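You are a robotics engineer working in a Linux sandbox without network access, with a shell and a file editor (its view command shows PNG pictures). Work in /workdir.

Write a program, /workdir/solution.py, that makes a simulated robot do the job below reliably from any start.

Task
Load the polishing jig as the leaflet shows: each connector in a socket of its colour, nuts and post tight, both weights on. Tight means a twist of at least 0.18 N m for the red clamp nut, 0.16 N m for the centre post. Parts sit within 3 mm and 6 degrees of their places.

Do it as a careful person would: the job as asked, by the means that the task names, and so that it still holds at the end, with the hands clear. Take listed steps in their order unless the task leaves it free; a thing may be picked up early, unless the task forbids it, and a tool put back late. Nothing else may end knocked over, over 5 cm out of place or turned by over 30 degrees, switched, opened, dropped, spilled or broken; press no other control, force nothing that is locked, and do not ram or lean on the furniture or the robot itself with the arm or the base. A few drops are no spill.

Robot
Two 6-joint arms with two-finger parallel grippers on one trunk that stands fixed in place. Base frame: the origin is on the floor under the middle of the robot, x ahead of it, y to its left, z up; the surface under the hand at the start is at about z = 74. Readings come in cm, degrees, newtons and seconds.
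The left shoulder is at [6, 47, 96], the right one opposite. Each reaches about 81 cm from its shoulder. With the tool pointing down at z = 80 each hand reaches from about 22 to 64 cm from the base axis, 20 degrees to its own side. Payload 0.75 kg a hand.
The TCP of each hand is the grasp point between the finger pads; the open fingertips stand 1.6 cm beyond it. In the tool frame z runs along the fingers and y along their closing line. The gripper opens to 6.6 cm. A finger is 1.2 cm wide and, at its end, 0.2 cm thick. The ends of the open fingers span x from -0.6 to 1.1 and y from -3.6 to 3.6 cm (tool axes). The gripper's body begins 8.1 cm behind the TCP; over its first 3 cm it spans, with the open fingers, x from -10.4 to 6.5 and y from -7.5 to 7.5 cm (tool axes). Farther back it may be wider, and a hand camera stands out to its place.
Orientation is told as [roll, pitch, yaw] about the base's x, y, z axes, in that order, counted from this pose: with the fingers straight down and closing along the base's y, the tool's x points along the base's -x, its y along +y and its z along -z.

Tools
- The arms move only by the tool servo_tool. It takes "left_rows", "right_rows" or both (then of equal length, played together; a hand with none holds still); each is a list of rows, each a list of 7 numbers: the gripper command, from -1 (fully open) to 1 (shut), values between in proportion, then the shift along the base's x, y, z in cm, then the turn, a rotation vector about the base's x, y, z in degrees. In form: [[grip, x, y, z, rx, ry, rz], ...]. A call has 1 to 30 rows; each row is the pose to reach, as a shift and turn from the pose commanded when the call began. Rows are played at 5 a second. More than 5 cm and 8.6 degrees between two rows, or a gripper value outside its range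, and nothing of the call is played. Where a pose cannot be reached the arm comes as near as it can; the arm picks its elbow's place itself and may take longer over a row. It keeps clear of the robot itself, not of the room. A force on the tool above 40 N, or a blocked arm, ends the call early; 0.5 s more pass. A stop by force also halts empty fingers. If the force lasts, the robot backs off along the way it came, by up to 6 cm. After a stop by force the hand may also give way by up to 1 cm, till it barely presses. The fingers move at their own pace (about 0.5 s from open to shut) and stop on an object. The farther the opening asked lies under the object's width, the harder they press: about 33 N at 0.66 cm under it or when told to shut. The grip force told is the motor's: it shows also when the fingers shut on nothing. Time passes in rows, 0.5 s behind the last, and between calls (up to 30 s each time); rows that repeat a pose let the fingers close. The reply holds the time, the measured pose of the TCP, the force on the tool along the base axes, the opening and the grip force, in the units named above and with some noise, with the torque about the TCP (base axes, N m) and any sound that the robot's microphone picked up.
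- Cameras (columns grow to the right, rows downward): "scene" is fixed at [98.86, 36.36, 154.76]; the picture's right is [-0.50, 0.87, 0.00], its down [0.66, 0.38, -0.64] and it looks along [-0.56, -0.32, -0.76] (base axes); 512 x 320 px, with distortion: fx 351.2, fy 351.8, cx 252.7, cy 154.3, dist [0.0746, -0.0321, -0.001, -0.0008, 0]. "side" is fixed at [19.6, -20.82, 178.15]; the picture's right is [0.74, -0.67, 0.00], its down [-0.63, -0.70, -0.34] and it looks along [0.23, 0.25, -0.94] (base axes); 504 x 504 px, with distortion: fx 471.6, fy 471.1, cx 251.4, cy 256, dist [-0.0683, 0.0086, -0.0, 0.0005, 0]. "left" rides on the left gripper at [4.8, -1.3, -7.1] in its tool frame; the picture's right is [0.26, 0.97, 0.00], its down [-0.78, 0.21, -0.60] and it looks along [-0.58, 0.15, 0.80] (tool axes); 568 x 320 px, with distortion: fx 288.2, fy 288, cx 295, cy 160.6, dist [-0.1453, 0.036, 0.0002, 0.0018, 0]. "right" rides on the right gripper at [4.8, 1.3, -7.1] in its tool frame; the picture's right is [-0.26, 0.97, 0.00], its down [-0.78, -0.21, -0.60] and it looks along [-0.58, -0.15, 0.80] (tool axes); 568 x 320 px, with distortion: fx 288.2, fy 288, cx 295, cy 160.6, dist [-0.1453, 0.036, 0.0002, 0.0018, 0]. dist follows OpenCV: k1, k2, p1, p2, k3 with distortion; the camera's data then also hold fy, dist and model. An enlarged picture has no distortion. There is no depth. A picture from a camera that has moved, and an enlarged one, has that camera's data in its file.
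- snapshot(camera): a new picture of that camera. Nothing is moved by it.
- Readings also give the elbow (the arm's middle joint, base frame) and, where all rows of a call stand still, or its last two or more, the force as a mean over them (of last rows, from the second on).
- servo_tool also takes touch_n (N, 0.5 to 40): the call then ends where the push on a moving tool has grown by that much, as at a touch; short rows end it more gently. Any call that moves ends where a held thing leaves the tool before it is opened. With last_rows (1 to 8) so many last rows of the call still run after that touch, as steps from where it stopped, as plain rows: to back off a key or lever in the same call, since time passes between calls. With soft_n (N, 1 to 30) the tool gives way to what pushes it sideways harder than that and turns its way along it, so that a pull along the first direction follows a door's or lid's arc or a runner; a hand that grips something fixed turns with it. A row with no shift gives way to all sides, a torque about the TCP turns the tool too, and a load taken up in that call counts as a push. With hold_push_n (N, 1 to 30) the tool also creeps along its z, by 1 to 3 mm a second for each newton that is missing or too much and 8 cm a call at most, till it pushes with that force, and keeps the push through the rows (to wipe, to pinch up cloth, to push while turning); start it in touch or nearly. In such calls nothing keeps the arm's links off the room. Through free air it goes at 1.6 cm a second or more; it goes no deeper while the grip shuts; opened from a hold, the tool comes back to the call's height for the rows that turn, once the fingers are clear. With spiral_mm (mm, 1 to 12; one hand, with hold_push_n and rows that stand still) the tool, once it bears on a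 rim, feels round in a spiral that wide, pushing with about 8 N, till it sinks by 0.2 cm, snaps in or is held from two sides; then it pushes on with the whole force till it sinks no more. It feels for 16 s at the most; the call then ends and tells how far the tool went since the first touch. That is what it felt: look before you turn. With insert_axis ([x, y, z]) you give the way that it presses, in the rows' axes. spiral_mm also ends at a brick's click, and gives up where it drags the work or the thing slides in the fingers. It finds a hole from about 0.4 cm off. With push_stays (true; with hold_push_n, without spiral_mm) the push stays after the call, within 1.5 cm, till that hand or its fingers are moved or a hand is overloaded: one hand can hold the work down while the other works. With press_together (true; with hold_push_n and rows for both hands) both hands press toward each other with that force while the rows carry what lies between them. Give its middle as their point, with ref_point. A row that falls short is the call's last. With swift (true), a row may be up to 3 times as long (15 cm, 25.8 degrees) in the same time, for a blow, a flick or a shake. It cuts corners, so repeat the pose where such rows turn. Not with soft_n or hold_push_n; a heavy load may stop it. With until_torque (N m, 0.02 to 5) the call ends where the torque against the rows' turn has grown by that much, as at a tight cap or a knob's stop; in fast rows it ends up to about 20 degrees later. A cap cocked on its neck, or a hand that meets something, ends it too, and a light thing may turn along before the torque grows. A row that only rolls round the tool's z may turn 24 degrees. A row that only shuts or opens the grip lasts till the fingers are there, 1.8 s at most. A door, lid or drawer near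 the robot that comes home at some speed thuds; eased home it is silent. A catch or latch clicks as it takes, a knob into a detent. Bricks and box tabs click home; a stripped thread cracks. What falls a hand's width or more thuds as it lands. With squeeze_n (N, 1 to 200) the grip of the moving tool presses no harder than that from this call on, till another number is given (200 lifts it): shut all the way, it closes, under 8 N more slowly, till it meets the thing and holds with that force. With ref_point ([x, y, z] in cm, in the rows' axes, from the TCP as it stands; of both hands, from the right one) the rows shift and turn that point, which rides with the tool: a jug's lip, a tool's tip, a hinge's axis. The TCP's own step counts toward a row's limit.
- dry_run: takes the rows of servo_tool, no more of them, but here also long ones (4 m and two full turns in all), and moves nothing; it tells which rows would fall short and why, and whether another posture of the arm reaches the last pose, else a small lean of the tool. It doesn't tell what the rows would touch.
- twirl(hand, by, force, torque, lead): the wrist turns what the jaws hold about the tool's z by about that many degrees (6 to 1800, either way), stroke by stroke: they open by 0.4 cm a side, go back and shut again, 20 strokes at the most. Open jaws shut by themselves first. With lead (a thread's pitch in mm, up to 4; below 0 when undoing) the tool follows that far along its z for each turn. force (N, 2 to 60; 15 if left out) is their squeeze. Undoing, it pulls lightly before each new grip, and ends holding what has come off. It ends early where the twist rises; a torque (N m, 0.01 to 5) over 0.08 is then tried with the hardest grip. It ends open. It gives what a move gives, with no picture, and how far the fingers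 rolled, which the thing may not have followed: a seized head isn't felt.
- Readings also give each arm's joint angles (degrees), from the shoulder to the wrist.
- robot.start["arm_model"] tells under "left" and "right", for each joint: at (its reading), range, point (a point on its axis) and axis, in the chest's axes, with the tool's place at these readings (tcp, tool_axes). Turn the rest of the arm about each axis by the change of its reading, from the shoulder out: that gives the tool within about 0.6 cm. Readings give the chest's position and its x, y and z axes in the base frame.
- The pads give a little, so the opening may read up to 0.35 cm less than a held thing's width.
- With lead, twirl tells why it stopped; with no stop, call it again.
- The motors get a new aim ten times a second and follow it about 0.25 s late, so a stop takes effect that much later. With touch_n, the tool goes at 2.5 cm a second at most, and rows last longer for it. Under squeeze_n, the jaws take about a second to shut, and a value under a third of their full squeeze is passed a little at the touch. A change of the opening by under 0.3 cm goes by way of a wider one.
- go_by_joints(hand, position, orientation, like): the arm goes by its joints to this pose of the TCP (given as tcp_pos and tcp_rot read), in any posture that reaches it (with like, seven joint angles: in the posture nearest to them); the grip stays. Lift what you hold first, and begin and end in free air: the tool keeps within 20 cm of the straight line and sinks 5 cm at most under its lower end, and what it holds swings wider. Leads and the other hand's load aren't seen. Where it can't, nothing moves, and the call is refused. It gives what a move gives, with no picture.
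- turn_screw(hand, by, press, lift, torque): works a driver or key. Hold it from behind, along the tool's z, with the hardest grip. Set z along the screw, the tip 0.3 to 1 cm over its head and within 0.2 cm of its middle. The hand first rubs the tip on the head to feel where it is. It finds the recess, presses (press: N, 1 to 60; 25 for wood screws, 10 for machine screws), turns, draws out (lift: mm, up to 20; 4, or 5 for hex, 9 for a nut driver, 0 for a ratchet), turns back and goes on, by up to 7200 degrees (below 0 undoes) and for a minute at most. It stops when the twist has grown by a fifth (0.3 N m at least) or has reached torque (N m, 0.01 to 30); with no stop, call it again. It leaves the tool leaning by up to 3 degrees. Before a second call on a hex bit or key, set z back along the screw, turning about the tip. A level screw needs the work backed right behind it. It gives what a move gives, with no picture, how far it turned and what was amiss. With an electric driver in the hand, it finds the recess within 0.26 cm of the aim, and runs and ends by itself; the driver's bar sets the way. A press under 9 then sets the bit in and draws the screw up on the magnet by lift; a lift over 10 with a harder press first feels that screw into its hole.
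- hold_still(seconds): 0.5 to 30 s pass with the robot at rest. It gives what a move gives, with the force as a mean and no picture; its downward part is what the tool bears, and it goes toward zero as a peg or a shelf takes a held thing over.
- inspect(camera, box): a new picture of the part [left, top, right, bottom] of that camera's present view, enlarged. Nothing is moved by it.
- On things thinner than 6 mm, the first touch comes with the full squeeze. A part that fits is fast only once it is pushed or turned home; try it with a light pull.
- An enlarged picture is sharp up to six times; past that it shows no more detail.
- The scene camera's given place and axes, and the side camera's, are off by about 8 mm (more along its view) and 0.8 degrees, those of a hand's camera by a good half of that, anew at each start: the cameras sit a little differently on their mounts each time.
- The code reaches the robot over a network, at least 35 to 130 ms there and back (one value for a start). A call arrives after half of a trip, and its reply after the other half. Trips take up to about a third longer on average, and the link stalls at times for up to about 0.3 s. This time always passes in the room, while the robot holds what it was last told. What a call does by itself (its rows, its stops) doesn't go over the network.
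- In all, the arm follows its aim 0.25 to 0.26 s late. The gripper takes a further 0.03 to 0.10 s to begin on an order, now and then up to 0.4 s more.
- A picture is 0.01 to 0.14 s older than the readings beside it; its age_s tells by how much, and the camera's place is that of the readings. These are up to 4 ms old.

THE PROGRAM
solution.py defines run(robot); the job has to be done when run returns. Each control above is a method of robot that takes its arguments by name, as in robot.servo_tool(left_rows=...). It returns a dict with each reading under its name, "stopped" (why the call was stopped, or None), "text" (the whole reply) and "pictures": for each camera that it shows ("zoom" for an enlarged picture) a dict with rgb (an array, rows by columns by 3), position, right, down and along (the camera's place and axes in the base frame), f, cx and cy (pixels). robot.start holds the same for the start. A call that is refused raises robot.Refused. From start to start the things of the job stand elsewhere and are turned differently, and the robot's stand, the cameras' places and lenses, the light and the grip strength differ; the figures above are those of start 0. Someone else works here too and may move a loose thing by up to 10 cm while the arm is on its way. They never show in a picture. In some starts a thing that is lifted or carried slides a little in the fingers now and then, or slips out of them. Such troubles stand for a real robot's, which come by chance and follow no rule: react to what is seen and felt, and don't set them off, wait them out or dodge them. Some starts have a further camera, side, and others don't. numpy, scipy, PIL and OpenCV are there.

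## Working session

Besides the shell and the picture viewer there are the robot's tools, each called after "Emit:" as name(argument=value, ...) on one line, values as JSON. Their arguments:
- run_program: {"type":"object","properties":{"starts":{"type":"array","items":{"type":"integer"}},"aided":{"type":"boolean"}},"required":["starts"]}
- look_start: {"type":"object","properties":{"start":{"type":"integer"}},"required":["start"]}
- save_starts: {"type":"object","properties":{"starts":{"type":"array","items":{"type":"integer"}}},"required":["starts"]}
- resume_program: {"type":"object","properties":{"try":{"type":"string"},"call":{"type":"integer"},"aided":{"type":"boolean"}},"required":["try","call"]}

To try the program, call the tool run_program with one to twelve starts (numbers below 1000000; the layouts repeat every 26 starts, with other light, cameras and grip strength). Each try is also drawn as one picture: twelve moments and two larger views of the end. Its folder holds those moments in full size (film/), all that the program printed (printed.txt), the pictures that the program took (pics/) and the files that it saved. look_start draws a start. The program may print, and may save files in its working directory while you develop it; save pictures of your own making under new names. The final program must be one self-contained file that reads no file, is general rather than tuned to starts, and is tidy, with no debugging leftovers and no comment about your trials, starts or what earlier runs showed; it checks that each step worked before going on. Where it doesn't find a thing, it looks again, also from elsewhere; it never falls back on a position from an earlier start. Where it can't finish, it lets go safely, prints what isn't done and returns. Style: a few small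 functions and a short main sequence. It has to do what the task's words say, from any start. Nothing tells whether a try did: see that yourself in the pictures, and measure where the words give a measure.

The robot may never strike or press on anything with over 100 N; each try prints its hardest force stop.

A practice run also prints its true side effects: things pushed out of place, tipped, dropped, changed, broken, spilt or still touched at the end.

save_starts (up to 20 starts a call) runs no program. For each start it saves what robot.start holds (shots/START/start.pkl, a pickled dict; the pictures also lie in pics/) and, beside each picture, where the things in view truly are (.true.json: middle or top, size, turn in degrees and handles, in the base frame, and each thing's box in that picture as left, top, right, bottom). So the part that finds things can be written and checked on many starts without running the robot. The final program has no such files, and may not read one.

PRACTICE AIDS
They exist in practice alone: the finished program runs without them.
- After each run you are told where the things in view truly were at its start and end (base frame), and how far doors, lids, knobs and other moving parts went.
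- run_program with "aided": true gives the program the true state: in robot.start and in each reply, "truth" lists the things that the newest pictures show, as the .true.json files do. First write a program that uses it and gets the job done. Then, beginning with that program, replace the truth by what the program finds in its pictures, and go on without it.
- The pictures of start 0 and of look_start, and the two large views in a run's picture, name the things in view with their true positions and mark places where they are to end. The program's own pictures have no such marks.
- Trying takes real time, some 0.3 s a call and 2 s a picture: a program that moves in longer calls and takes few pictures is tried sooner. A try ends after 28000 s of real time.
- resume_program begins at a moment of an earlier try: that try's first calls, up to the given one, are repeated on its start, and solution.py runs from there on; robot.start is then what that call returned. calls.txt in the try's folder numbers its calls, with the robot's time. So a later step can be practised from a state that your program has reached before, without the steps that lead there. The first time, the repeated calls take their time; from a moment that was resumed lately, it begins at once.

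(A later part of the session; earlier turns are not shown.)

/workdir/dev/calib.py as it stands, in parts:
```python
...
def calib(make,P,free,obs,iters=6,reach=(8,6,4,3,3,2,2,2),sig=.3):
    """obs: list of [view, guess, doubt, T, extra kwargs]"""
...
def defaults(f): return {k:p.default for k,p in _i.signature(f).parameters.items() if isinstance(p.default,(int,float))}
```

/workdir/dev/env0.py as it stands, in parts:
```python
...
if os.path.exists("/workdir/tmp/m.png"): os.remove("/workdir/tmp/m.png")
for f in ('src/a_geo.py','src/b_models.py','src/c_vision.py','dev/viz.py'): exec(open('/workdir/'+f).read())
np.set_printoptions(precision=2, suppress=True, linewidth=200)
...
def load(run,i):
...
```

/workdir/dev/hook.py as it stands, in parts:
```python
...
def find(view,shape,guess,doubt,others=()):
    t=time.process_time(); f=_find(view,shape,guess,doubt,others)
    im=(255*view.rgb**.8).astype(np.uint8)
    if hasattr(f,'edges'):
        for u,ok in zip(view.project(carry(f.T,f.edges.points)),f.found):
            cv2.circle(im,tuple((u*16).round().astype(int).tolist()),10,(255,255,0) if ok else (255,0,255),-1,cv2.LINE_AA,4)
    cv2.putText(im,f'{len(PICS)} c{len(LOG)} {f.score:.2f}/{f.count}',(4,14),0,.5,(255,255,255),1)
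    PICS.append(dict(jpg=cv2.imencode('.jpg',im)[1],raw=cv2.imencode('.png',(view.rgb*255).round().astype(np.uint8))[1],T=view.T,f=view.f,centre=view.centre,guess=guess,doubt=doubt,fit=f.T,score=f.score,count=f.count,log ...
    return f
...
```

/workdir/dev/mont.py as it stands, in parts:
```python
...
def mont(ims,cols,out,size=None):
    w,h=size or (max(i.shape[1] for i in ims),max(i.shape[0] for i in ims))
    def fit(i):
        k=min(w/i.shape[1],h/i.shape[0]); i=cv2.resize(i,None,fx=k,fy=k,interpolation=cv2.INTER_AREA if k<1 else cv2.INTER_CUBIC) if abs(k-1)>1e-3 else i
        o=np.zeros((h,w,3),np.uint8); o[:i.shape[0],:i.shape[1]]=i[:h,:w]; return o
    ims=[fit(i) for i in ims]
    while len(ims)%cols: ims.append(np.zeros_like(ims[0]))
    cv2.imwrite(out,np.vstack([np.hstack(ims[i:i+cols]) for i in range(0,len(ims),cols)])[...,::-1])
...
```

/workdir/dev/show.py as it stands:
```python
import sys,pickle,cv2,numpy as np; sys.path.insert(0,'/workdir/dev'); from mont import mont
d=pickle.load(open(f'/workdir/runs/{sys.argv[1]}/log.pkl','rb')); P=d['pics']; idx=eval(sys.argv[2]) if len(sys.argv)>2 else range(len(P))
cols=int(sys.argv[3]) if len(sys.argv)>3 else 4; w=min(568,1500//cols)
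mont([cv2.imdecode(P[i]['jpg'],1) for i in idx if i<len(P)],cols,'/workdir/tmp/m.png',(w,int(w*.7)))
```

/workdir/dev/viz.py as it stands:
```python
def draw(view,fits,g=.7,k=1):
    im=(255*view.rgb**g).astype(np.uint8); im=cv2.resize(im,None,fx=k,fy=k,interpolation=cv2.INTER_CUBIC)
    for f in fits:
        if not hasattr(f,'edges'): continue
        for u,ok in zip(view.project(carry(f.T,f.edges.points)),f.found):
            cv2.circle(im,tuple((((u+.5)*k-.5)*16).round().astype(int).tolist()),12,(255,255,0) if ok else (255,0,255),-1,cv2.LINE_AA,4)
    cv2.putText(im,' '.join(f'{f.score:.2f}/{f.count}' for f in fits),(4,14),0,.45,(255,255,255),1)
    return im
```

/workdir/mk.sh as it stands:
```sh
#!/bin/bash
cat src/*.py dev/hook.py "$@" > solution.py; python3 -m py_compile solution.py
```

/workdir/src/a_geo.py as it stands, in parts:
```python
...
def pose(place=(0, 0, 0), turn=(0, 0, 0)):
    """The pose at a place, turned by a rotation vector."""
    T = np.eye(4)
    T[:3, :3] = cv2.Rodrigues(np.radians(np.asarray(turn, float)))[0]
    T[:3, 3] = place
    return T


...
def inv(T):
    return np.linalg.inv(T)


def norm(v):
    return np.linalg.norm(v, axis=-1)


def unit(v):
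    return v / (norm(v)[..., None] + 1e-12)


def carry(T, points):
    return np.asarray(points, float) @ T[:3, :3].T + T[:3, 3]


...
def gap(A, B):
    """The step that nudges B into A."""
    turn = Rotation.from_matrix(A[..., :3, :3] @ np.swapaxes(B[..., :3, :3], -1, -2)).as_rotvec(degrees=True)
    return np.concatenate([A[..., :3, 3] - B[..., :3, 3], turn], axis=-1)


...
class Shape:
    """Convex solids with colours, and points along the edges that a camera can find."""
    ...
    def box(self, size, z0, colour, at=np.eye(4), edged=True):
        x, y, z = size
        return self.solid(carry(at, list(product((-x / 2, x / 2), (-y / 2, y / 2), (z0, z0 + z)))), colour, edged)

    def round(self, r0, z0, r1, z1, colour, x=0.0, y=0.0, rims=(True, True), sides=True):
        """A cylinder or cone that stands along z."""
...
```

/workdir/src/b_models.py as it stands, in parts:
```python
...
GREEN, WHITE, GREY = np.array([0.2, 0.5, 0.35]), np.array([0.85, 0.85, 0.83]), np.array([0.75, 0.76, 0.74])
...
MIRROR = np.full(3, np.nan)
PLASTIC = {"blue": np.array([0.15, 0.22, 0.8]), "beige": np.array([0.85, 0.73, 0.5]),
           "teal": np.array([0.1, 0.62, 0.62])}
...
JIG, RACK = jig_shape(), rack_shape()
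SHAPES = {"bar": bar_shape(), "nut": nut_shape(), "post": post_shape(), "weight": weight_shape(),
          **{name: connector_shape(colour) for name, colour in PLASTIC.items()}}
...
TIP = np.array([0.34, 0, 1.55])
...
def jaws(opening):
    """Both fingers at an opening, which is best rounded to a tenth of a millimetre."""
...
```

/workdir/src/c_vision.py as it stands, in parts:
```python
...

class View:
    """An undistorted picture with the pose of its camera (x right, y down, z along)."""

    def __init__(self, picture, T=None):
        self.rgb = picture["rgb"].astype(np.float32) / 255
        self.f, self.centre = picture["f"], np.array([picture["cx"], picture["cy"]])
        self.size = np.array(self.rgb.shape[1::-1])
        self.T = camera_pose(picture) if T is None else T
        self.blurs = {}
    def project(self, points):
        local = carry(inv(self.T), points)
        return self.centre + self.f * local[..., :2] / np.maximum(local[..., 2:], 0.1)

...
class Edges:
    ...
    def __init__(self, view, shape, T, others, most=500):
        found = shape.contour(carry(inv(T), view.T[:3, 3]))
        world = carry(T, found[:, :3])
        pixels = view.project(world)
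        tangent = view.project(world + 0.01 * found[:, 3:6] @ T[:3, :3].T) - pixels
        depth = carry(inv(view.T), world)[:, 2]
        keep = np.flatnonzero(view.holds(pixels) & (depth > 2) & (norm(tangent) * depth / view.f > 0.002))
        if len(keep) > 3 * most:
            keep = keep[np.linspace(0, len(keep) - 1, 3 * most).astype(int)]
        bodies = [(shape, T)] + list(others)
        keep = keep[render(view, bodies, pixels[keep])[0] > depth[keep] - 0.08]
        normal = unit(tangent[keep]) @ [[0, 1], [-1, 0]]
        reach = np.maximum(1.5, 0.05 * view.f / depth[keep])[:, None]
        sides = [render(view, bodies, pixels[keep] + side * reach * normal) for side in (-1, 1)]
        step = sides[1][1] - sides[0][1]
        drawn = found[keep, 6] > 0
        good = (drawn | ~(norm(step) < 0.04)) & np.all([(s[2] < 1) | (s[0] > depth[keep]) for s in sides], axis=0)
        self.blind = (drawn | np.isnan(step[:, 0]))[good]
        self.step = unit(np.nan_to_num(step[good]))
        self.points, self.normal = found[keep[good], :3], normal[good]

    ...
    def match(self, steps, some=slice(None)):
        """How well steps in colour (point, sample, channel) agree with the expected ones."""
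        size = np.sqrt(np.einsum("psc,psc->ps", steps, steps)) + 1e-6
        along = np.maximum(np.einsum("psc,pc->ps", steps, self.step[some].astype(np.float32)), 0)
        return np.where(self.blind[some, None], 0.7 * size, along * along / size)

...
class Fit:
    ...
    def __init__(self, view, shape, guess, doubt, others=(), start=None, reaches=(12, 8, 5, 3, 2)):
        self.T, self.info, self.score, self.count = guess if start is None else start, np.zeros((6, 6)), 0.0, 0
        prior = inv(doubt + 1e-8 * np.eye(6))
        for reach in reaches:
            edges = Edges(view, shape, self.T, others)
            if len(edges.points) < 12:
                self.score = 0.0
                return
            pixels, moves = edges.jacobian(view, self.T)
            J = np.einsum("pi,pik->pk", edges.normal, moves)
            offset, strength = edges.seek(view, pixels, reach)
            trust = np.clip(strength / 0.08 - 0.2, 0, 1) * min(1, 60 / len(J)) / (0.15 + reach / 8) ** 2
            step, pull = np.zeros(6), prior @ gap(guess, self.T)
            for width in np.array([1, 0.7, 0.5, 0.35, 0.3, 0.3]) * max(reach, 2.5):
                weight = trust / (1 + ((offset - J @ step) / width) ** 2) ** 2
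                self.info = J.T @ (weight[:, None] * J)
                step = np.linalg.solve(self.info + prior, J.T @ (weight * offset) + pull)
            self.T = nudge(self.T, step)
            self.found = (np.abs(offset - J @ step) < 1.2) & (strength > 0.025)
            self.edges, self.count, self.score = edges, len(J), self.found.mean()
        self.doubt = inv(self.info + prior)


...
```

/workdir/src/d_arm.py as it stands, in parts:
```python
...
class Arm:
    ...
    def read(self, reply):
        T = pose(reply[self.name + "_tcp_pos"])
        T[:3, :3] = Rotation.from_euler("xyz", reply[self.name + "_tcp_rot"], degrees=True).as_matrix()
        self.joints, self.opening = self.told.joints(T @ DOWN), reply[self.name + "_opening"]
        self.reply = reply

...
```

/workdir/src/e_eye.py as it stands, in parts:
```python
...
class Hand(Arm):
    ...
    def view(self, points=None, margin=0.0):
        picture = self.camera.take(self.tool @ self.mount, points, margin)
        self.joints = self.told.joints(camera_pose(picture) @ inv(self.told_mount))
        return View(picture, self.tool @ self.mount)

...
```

Emit:
run_program(starts=[0], aided=true)

```text
start 0: the program ran to its end; ended at 120 s after 90 calls; force stops 0; side effects: none; picture: runs/016_start0/film.png
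truly, at the start (base frame, cm): blue stub connector middle [44.1, 27.7, 76.9], turned -92.0 degrees; blue stub connector middle [48.0, 24.0, 76.9], turned -92.0 degrees; clamp bar middle [26.8, 18.7, 74.4], turned -125.0 degrees; beige stub connector middle [44.0, 24.1, 76.9], turned -92.0 degrees; beige stub connector middle [48.2, 31.2, 76.9], turned -92.0 degrees; clamp bar middle [62.1, 34.4, 74.4], turned -115.0 degrees; teal stub connector middle [44.2, 31.3, 76.9], turned -92.0 degrees; teal stub connector middle [48.1, 27.6, 76.9], turned -92.0 degrees; clamp bar middle [59.2, 19.3, 74.4], turned 163.0 degrees; ring weight middle [61.5, -21.2, 74.7], turned -85.0 degrees; ring weight middle [53.3, -37.1, 74.7], turned 66.0 degrees; red clamp nut middle [61.9, -4.7, 75.4], turned 28.0 degrees; red clamp nut middle [43.1, -34.7, 75.4], turned -76.0 degrees; red clamp nut middle [55.7, -9.3, 75.4], turned -154.0 degrees; centre post middle [34.7, -21.3, 79.8], turned -75.0 degrees; connector rack middle [46.1, 27.7, 74.7], turned -92.0 degrees
truly, at the end (base frame, cm): blue stub connector middle [54.8, 3.9, 78.5], turned -89.0 degrees; blue stub connector middle [48.3, 23.9, 76.9], turned -93.0 degrees; clamp bar middle [26.8, 18.7, 74.4], turned -125.0 degrees; beige stub connector middle [44.3, 24.1, 76.9], turned -93.0 degrees; beige stub connector middle [50.7, 6.2, 78.5], turned -150.0 degrees; clamp bar middle [62.1, 34.4, 74.4], turned -115.0 degrees; teal stub connector middle [44.5, 31.3, 76.9], turned -92.0 degrees; teal stub connector middle [48.4, 27.5, 76.9], turned -92.0 degrees; clamp bar middle [59.2, 19.3, 74.4], turned 163.0 degrees; ring weight middle [61.5, -21.2, 74.7], turned -85.0 degrees; ring weight middle [53.3, -37.1, 74.7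], turned 66.0 degrees; red clamp nut middle [61.9, -4.7, 75.4], turned 28.0 degrees; red clamp nut middle [43.1, -34.7, 75.4], turned -76.0 degrees; red clamp nut middle [55.7, -9.3, 75.4], turned -154.0 degrees; centre post middle [34.7, -21.3, 79.8], turned -75.0 degrees; jig plate middle [51.0, 2.0, 77.5], turned -90.0 degrees
.1 [ 0.04 -0.01  1.33  0.31  0.12  0.06] [-0.04 -1.56 -0.28  0.39 -0.35 -0.34] [-2.5, 2.2, -0.6]
0.8 [ 0.05 -0.11  1.02 -0.25 -0.12  0.27] [ 0.01 -1.64  0.37  0.04 -0.63 -0.34] [3.1, -1.4, 5.6]
0.5 [ 0.13 -0.19  1.01 -0.69 -0.6   0.55] [-0.03 -1.34  0.28  0.12 -0.44 -0.58] [2.1, -1.9, 6.6]
0.2 [ 0.16 -0.24  0.99 -1.28 -1.23  0.89] [-0.05 -1.1   0.29  0.13 -0.48 -0.72] [0.9, -1.2, 7.8]
-0.1 [ 0.15 -0.35  0.99 -1.53 -1.49  0.4 ] [ 0.02  0.74 -0.68 -0.9  -0.06  0.43] [-4.5, 3.8, 10.5]
-0.3 [ 0.17 -0.38  0.96 -1.58 -1.61  0.56] [-0.05  0.88 -0.61 -0.6  -0.14  0.22] [-5.5, 3.9, 11.3]
-0.5 [ 0.1  -0.25  0.21 -1.05 -1.29  0.6 ] [-0.03  0.25 -0.28 -0.34 -0.42  0.06] [-5.1, 3.2, 5.9]
  held 0.42 [-0.08  0.28 -0.01  6.01  2.12 -0.15] sd [0.02 0.03 0.02 0.9  0.62 0.65] op 0.33
[ 0.03 -0.    0.13  4.82  0.78  0.45]
cal 0.90 [ 0.03 -0.04 -0.   -0.01 -0.04 -0.11]
seated 0.8291139240506329 [ 0.    0.01  0.07 -0.29 -0.32  0.01]
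rack 0.9508196721311475 [ 0.15  0.01 -0.01 -0.05  0.11 -0.11]
con 0.7016574585635359 [-0.1  -0.04  0.14 -0.03 -0.65 -0.01] [0.02 0.   0.03 0.08 0.24 0.33]
  settle 3 [ 0.03 -0.05 -0.11 -0.04  0.65  0.07]
con 0.5170454545454546 [ 0.08  0.03 -0.09 -0.14  0.65 -1.1 ]
gripped 0.87 32.6 [ 0.06 -0.04  0.1  -0.02 -0.   -0.02]
  held 0.18 [ 0.03  0.03  0.12  1.62 -0.38 12.02] sd [0.05 0.02 0.05 0.27 0.73 2.03] op 0.87
  held 0.50 [ 0.11 -0.1  -0.02 -1.18 -0.82 -2.57] sd [0.02 0.01 0.03 0.13 0.42 0.43] op 0.87
  held 0.25 [ 0.05  0.1   0.01  0.95 -0.51 -2.88] sd [0.03 0.05 0.05 0.51 0.36 1.24] op 0.87
  settle 2 [ 0.01 -0.03 -0.13  0.06 -0.16  0.18]
1.1 [-0.   -0.06  1.28 -0.07 -0.13  0.24] [-0.04 -1.63 -0.32  0.1  -0.08 -0.36] [1.8, -0.7, -0.5]
0.8 [ 0.25 -0.16  1.23 -0.43 -0.88  0.47] [-0.02 -1.58  0.69  0.42 -0.71 -0.65] [3.5, -2.6, 0.1]
0.5 [ 0.05  0.03  0.61 -0.07 -0.34  0.24] [ 0.09 -0.08 -0.65 -0.04  0.15 -0.03] [-3.6, 1.8, 2.5]
0.2 [ 0.13 -0.02  0.35 -0.41 -0.75  0.24] [ 0.03 -1.67  0.35  0.32 -0.59 -0.28] [2.3, -2.7, 0.8]
-0.1 [ 0.1  -0.05 -0.   -0.59 -0.64  0.37] [ 0.03 -0.1  -0.68  0.02  0.16 -0.24] [-1.8, 1.7, 3.9]
-0.3 [ 0.15 -0.1  -0.   -0.95 -0.84  0.37] [ 0.07 -1.5   0.25 -0.01 -0.45 -0.22] [2.1, -0.9, 6.1]
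-0.5 [ 0.15 -0.1  -0.01 -1.01 -0.96  0.01] [ 0.04  0.26 -0.62 -0.03  0.2   0.11] [-5.7, 6.1, 7.5]
  held 0.21 [-0.12  0.22  0.07  2.09  0.75  3.05] sd [0.02 0.02 0.05 0.87 0.76 1.56] op 0.87
[ 0.06  0.12 -0.01  1.01 -0.27  3.09]
cal 0.90 [-0.06 -0.04 -0.01 -0.03  0.03  0.2 ]
seated 0.8976377952755905 [-0.16 -0.05  0.09  0.4  -0.38  0.14]
```

```bash
cd /workdir; sed -n 10,22p runs/016_start0/printed.txt; python3 dev/show.py 016_start0 '[9,10,11,12,13,15,16,17,18,19,20,22,25,26,27,28,31,33,34,36]' 5
```

```text
rack 0.9802631578947368 [ 0.05 -0.02 -0.05  0.28 -0.06  0.34]
con 0.8303030303030303 [-0.02 -0.07 -0.02 -0.15  0.06 -0.71] [0.01 0.01 0.02 0.18 0.12 0.31]
  settle 1 [ 0.02  0.04 -0.03  0.64  0.22 -0.03]
con 0.5987261146496815 [-0.01  0.05  0.05  0.37  0.28  0.15]
gripped 0.36 32.9 [ 0.1  -0.09  0.17 -0.05 -0.03  0.05]
  held 0.53 [ 0.17 -0.18  0.38 -8.32 -3.74  3.81] sd [0.01 0.02 0.02 0.38 0.24 0.64] op 0.36
  held 0.62 [-0.03  0.16 -0.14  5.65  1.68 -1.36] sd [0.01 0.01 0.02 0.26 0.19 0.51] op 0.33
  held 0.57 [-0.03 -0.03 -0.05  0.55  1.49  0.93] sd [0.01 0.01 0.02 0.32 0.22 0.64] op 0.33
  settle 0 [-0.01 -0.01 -0.11  0.24  0.28  0.15]
1.1 [ 0.04 -0.01  1.33  0.31  0.12  0.06] [-0.04 -1.56 -0.28  0.39 -0.35 -0.34] [-2.5, 2.2, -0.6]
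0.8 [ 0.05 -0.11  1.02 -0.25 -0.12  0.27] [ 0.01 -1.64  0.37  0.04 -0.63 -0.34] [3.1, -1.4, 5.6]
0.5 [ 0.13 -0.19  1.01 -0.69 -0.6   0.55] [-0.03 -1.34  0.28  0.12 -0.44 -0.58] [2.1, -1.9, 6.6]
0.2 [ 0.16 -0.24  0.99 -1.28 -1.23  0.89] [-0.05 -1.1   0.29  0.13 -0.48 -0.72] [0.9, -1.2, 7.8]
```

View /workdir/tmp/m.png

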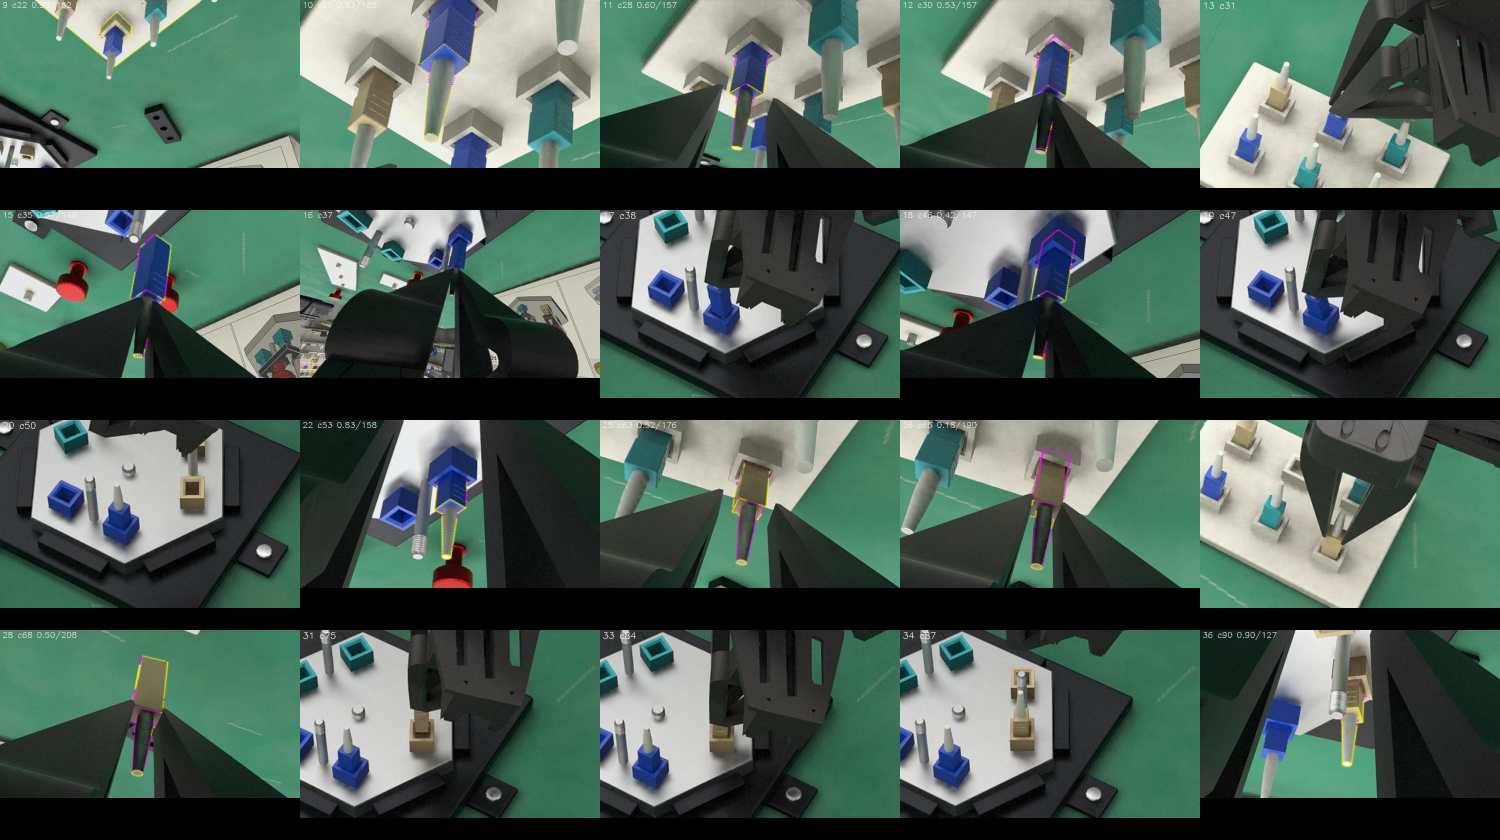

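```bash
cd /workdir; python3 - <<'E'
import pickle,cv2,numpy as np,sys
sys.path.insert(0,'dev'); from mont import mont
P=pickle.load(open('runs/016_start0/log.pkl','rb'))['pics']
ims=[]
for i in (10,14,15,24,28,29):
    p=P[i]; im=cv2.imdecode(p['raw'],1); print(i,im.shape,p['f'],p['cpu']); j=cv2.imdecode(p['jpg'],1)
    ys,xs=np.nonzero((j[...,0]>200)&(j[...,1]<90)&(j[...,2]>200)|((j[...,0]>200)&(j[...,1]>200)&(j[...,2]<60))); cx=int(xs.mean()); x0=max(0,cx-70); y0=max(0,ys.min()-15); y1=ys.max()+15
    g=(255*(im/255.)**.6).astype(np.uint8)
    ims.append(np.hstack([g[y0:y1,x0:x0+140],j[y0:y1,x0:x0+140]]))
mont(ims,3,'tmp/m.png',(520,480))
E
```

```text
10 (319, 568, 3) 860.9 0.110131604
14 (319, 568, 3) 538.4 0.08545678000000012
15 (319, 568, 3) 521.3 0.0837332329999998
24 (319, 568, 3) 735.5 0.09574674700000019
28 (319, 568, 3) 566.8 0.0965206860000003
29 (319, 568, 3) 566.5 0.09167474599999981
```

View /workdir/tmp/m.png

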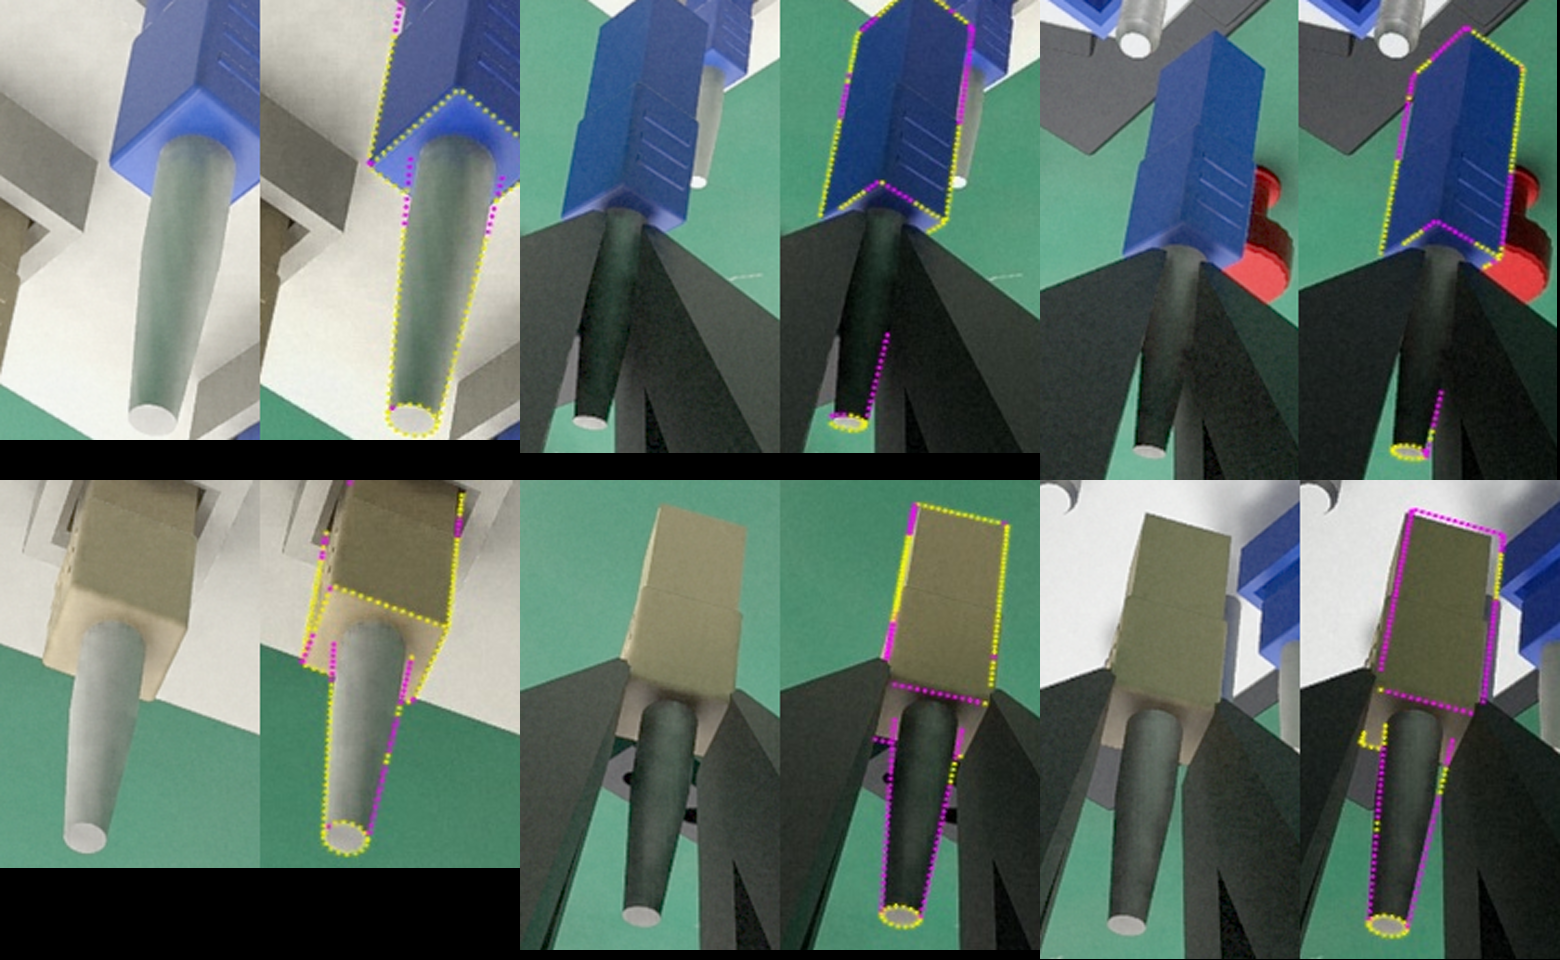

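```bash
cd /workdir; python3 - <<'E'
s=open('src/c_vision.py').read()
s=s.replace('''        self.step = unit(np.nan_to_num(step[good]))
''','''        before, after = (np.nan_to_num(side[1][good]) for side in sides)
        self.steps = np.stack([unit(after - before), 0.85 * unit(after - SHADE * before),
                               0.85 * unit(SHADE * after - before)], axis=-1).astype(np.float32)
''')
s=s.replace('''        along = np.maximum(np.einsum("psc,pc->ps", steps, self.step[some].astype(np.float32)), 0)
''','''        along = np.maximum((steps @ self.steps[some]).max(axis=-1), 0)
''')
s=s.replace('''class View:''','''SHADE = 0.5


class View:''')
s=s.replace('''            self.found = (np.abs(offset - J @ step) < 1.2) & (strength > 0.025)''','''            close = max(1.2, 0.03 * view.f / norm(self.T[:3, 3] - view.T[:3, 3]))
            self.found = (np.abs(offset - J @ step) < close) & (strength > 0.025)''')
open('src/c_vision.py','w').write(s)
s=open('dev/hook.py').read()
s=s.replace("guess=guess,doubt=doubt,","guess=guess,doubt=doubt,shape=name_of(shape),others=[(name_of(s),T) for s,T in others],")
s+='''
def name_of(shape):
    for k,v in {**SHAPES,**{n:v for n,v in globals().items() if isinstance(v,Shape)}}.items():
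        if v is shape: return k
    return round(2*np.abs(shape.skin[np.abs(shape.skin[:,2]-TIP[2])<.02,1]).min(),2) if (np.abs(shape.skin[:,2]-TIP[2])<.02).any() else None
'''
open('dev/hook.py','w').write(s)
E
cat > dev/env.py <<'E'
import sys,pickle,time,glob,os; sys.path.insert(0,'/workdir/dev'); sys.path.insert(0,'/workdir'); from mont import mont
if os.path.exists("/workdir/tmp/m.png"): os.remove("/workdir/tmp/m.png")
for f in sorted(glob.glob('/workdir/src/*.py'))+['/workdir/dev/viz.py']: exec(compile(open(f).read(),f,'exec'))
np.set_printoptions(precision=2, suppress=True, linewidth=200)
RUNS={}
def log(run):
    if run not in RUNS: RUNS[run]=pickle.load(open(f'/workdir/runs/{run}/log.pkl','rb'))
    return RUNS[run]
def named(n): return jaws(float(n)) if not isinstance(n,str) else SHAPES.get(n) or globals()[n]
def load(run,i):
    p=log(run)['pics'][i]; v=View(dict(rgb=cv2.imdecode(p['raw'],1),f=p['f'],cx=p['centre'][0],cy=p['centre'][1]),p['T']); v.p=p
    v.fingers=[(named(n),T) for n,T in p.get('others',[]) if n is not None]
    return v
E
cat > tmp/a.py <<'E'
exec(open('dev/env.py').read()); exec(open('dev/calib.py').read())
run='016_start0'; d=log(run); p0=d['pics'][0]; mount=inv(p0['fit'])@p0['T']
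def make(lx=.9,ly=.74,z1=1.3,ux=.97,uy=.8,z2=2.46,r0=.29,z3=3.2,r1=.29,r2=.16,z4=4.6,col='blue'):
    c=PLASTIC[col]
    s=Shape(0.07).box((lx,ly,z1),0,c).box((ux,uy,z2-z1),z1,c).round(r0,z2,r1,z3,MIRROR,rims=(False,False)).round(r1,z3,r2,z4-.01,MIRROR,rims=(False,False))
    return s.round(r2,z4-.01,r2,z4,WHITE,rims=(False,True),sides=False)
obs=[]
for i in (10,11,12,14,15,22,24,25,26,28,29,36):
    v=load(run,i); op=[l['o']['left_opening'] for l in d['log'][:v.p['log']] if 'left_opening' in l['o']][-1]
    v.fingers=[(jaws(op),v.T@inv(mount)),(JIG,pose((51,2,76.2))),(RACK,d['pics'][9 if i<12 else 23]['fit'])]
    kw=dict(col='blue' if i<23 else 'beige'); D=v.p['doubt']
    f=find(v,make(**kw),v.p['guess'],D,v.fingers); obs.append([v,v.p['guess'],D,f.T,kw])
P=defaults(make)
P,fits=calib(make,P,['lx','ly','z1','ux','uy','z2','r0','z3','r1','r2'],obs,iters=5,reach=(5,4,3,3,3),sig=.1)
ims=[]
for o,f in zip(obs,fits):
    im=draw(o[0],[f]); cx=int(o[0].project(carry(f.T,(0,0,2)))[0]); ims.append(im[:,max(0,cx-100):cx+100]); print(f'{f.score:.2f}',gap(f.T,o[1]),np.sqrt(f.doubt.diagonal()))
mont(ims,6,'tmp/m.png',(250,400))
E
python3 tmp/a.py
```

```text
{'lx': (0.917, 0.005), 'ly': (0.755, 0.006), 'z1': (1.27, 0.01), 'ux': (0.981, 0.004), 'uy': (0.811, 0.004), 'z2': (2.456, 0.005), 'r0': (0.264, 0.003), 'z3': (3.267, 0.033), 'r1': (0.265, 0.002), 'r2': (0.154, 0.001)} [0.97, 0.94, 0.83, 0.91, 0.91, 0.98, 0.86, 0.87, 0.85, 0.93, 0.92, 0.92]
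0.97 [ 0.02 -0.13 -0.08 -0.2   0.01 -0.38] [0.01 0.01 0.02 0.2  0.13 0.34]
0.94 [ 0.04 -0.03  0.03  0.25  0.14  0.32] [0.01 0.02 0.02 0.39 0.25 0.68]
0.83 [ 0.14 -0.1   0.09  0.14  0.94  0.53] [0.01 0.02 0.02 0.53 0.35 0.65]
0.91 [-0.01  0.1  -0.26  8.1   3.69 -3.5 ] [0.01 0.01 0.02 0.3  0.21 0.54]
0.91 [ 0.01 -0.03 -0.11  2.1   1.74 -2.6 ] [0.01 0.01 0.02 0.33 0.24 0.64]
0.98 [ 0.07 -0.09  0.02 -0.69 -0.49  0.68] [0.02 0.03 0.03 0.35 0.27 0.71]
0.86 [-0.01 -0.02  0.06  0.05 -0.67 -0.43] [0.02 0.01 0.03 0.09 0.27 0.4 ]
0.87 [ 0.15  0.05 -0.11  0.04  0.26 -0.38] [0.02 0.01 0.02 0.12 0.39 0.51]
0.85 [ 0.1  -0.07  0.11  0.41 -0.92  4.67] [0.02 0.01 0.03 0.12 0.5  0.55]
0.93 [ 0.04 -0.11  0.04 -1.05 -1.24 -6.75] [0.02 0.   0.02 0.09 0.32 0.41]
0.92 [-0.02  0.05  0.04 -0.26 -0.16 -3.03] [0.01 0.02 0.03 0.31 0.23 0.47]
0.92 [-0.07 -0.04  0.08  0.48 -1.14  0.07] [0.04 0.01 0.04 0.16 0.44 0.56]
```

```bash
cd /workdir; python3 - <<'E'
import pickle,cv2,numpy as np,sys,json,glob
sys.path.insert(0,'dev'); from mont import mont
names={}
for f in glob.glob('shots/*/pics/*.true.json'):
    for t in json.load(open(f))['things']: names.setdefault(t['name'],set()).add((tuple(t['size']),tuple(t.get('foot_top_z',()))))
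for k,v in names.items(): print(k,list(v)[:3])
ims=[]
for s in (0,5,13,21):
    ims.append(cv2.resize(pickle.load(open(f'shots/{s}/start.pkl','rb'))['pictures']['scene']['rgb'],None,fx=1.45,fy=1.45))
mont([(255*(i/255.)**.6).astype(np.uint8) for i in ims],2,'tmp/m.png')
E
```

```text
blue stub connector [((1.0, 0.8, 4.6), (74.6, 79.2))]
clamp bar [((5.6, 1.8, 0.8), (74.0, 74.8))]
beige stub connector [((1.0, 0.8, 4.6), (74.6, 79.2))]
teal stub connector [((1.0, 0.8, 4.6), (74.6, 79.2))]
ring weight [((4.8, 4.8, 1.4), (74.0, 75.4))]
red clamp nut [((2.6, 2.6, 2.9), (74.6, 77.5)), ((2.6, 2.6, 2.9), (73.9, 77.6)), ((2.6, 2.6, 2.9), (73.8, 77.9))]
centre post [((3.0, 3.0, 11.6), (74.0, 85.6))]
connector rack [((12.4, 9.0, 1.4), (74.0, 75.4))]
nut board [((16.4, 4.8, 1.3), (74.0, 75.3))]
jig plate [((12.9, 11.2, 5.1), (75.0, 80.1))]
```

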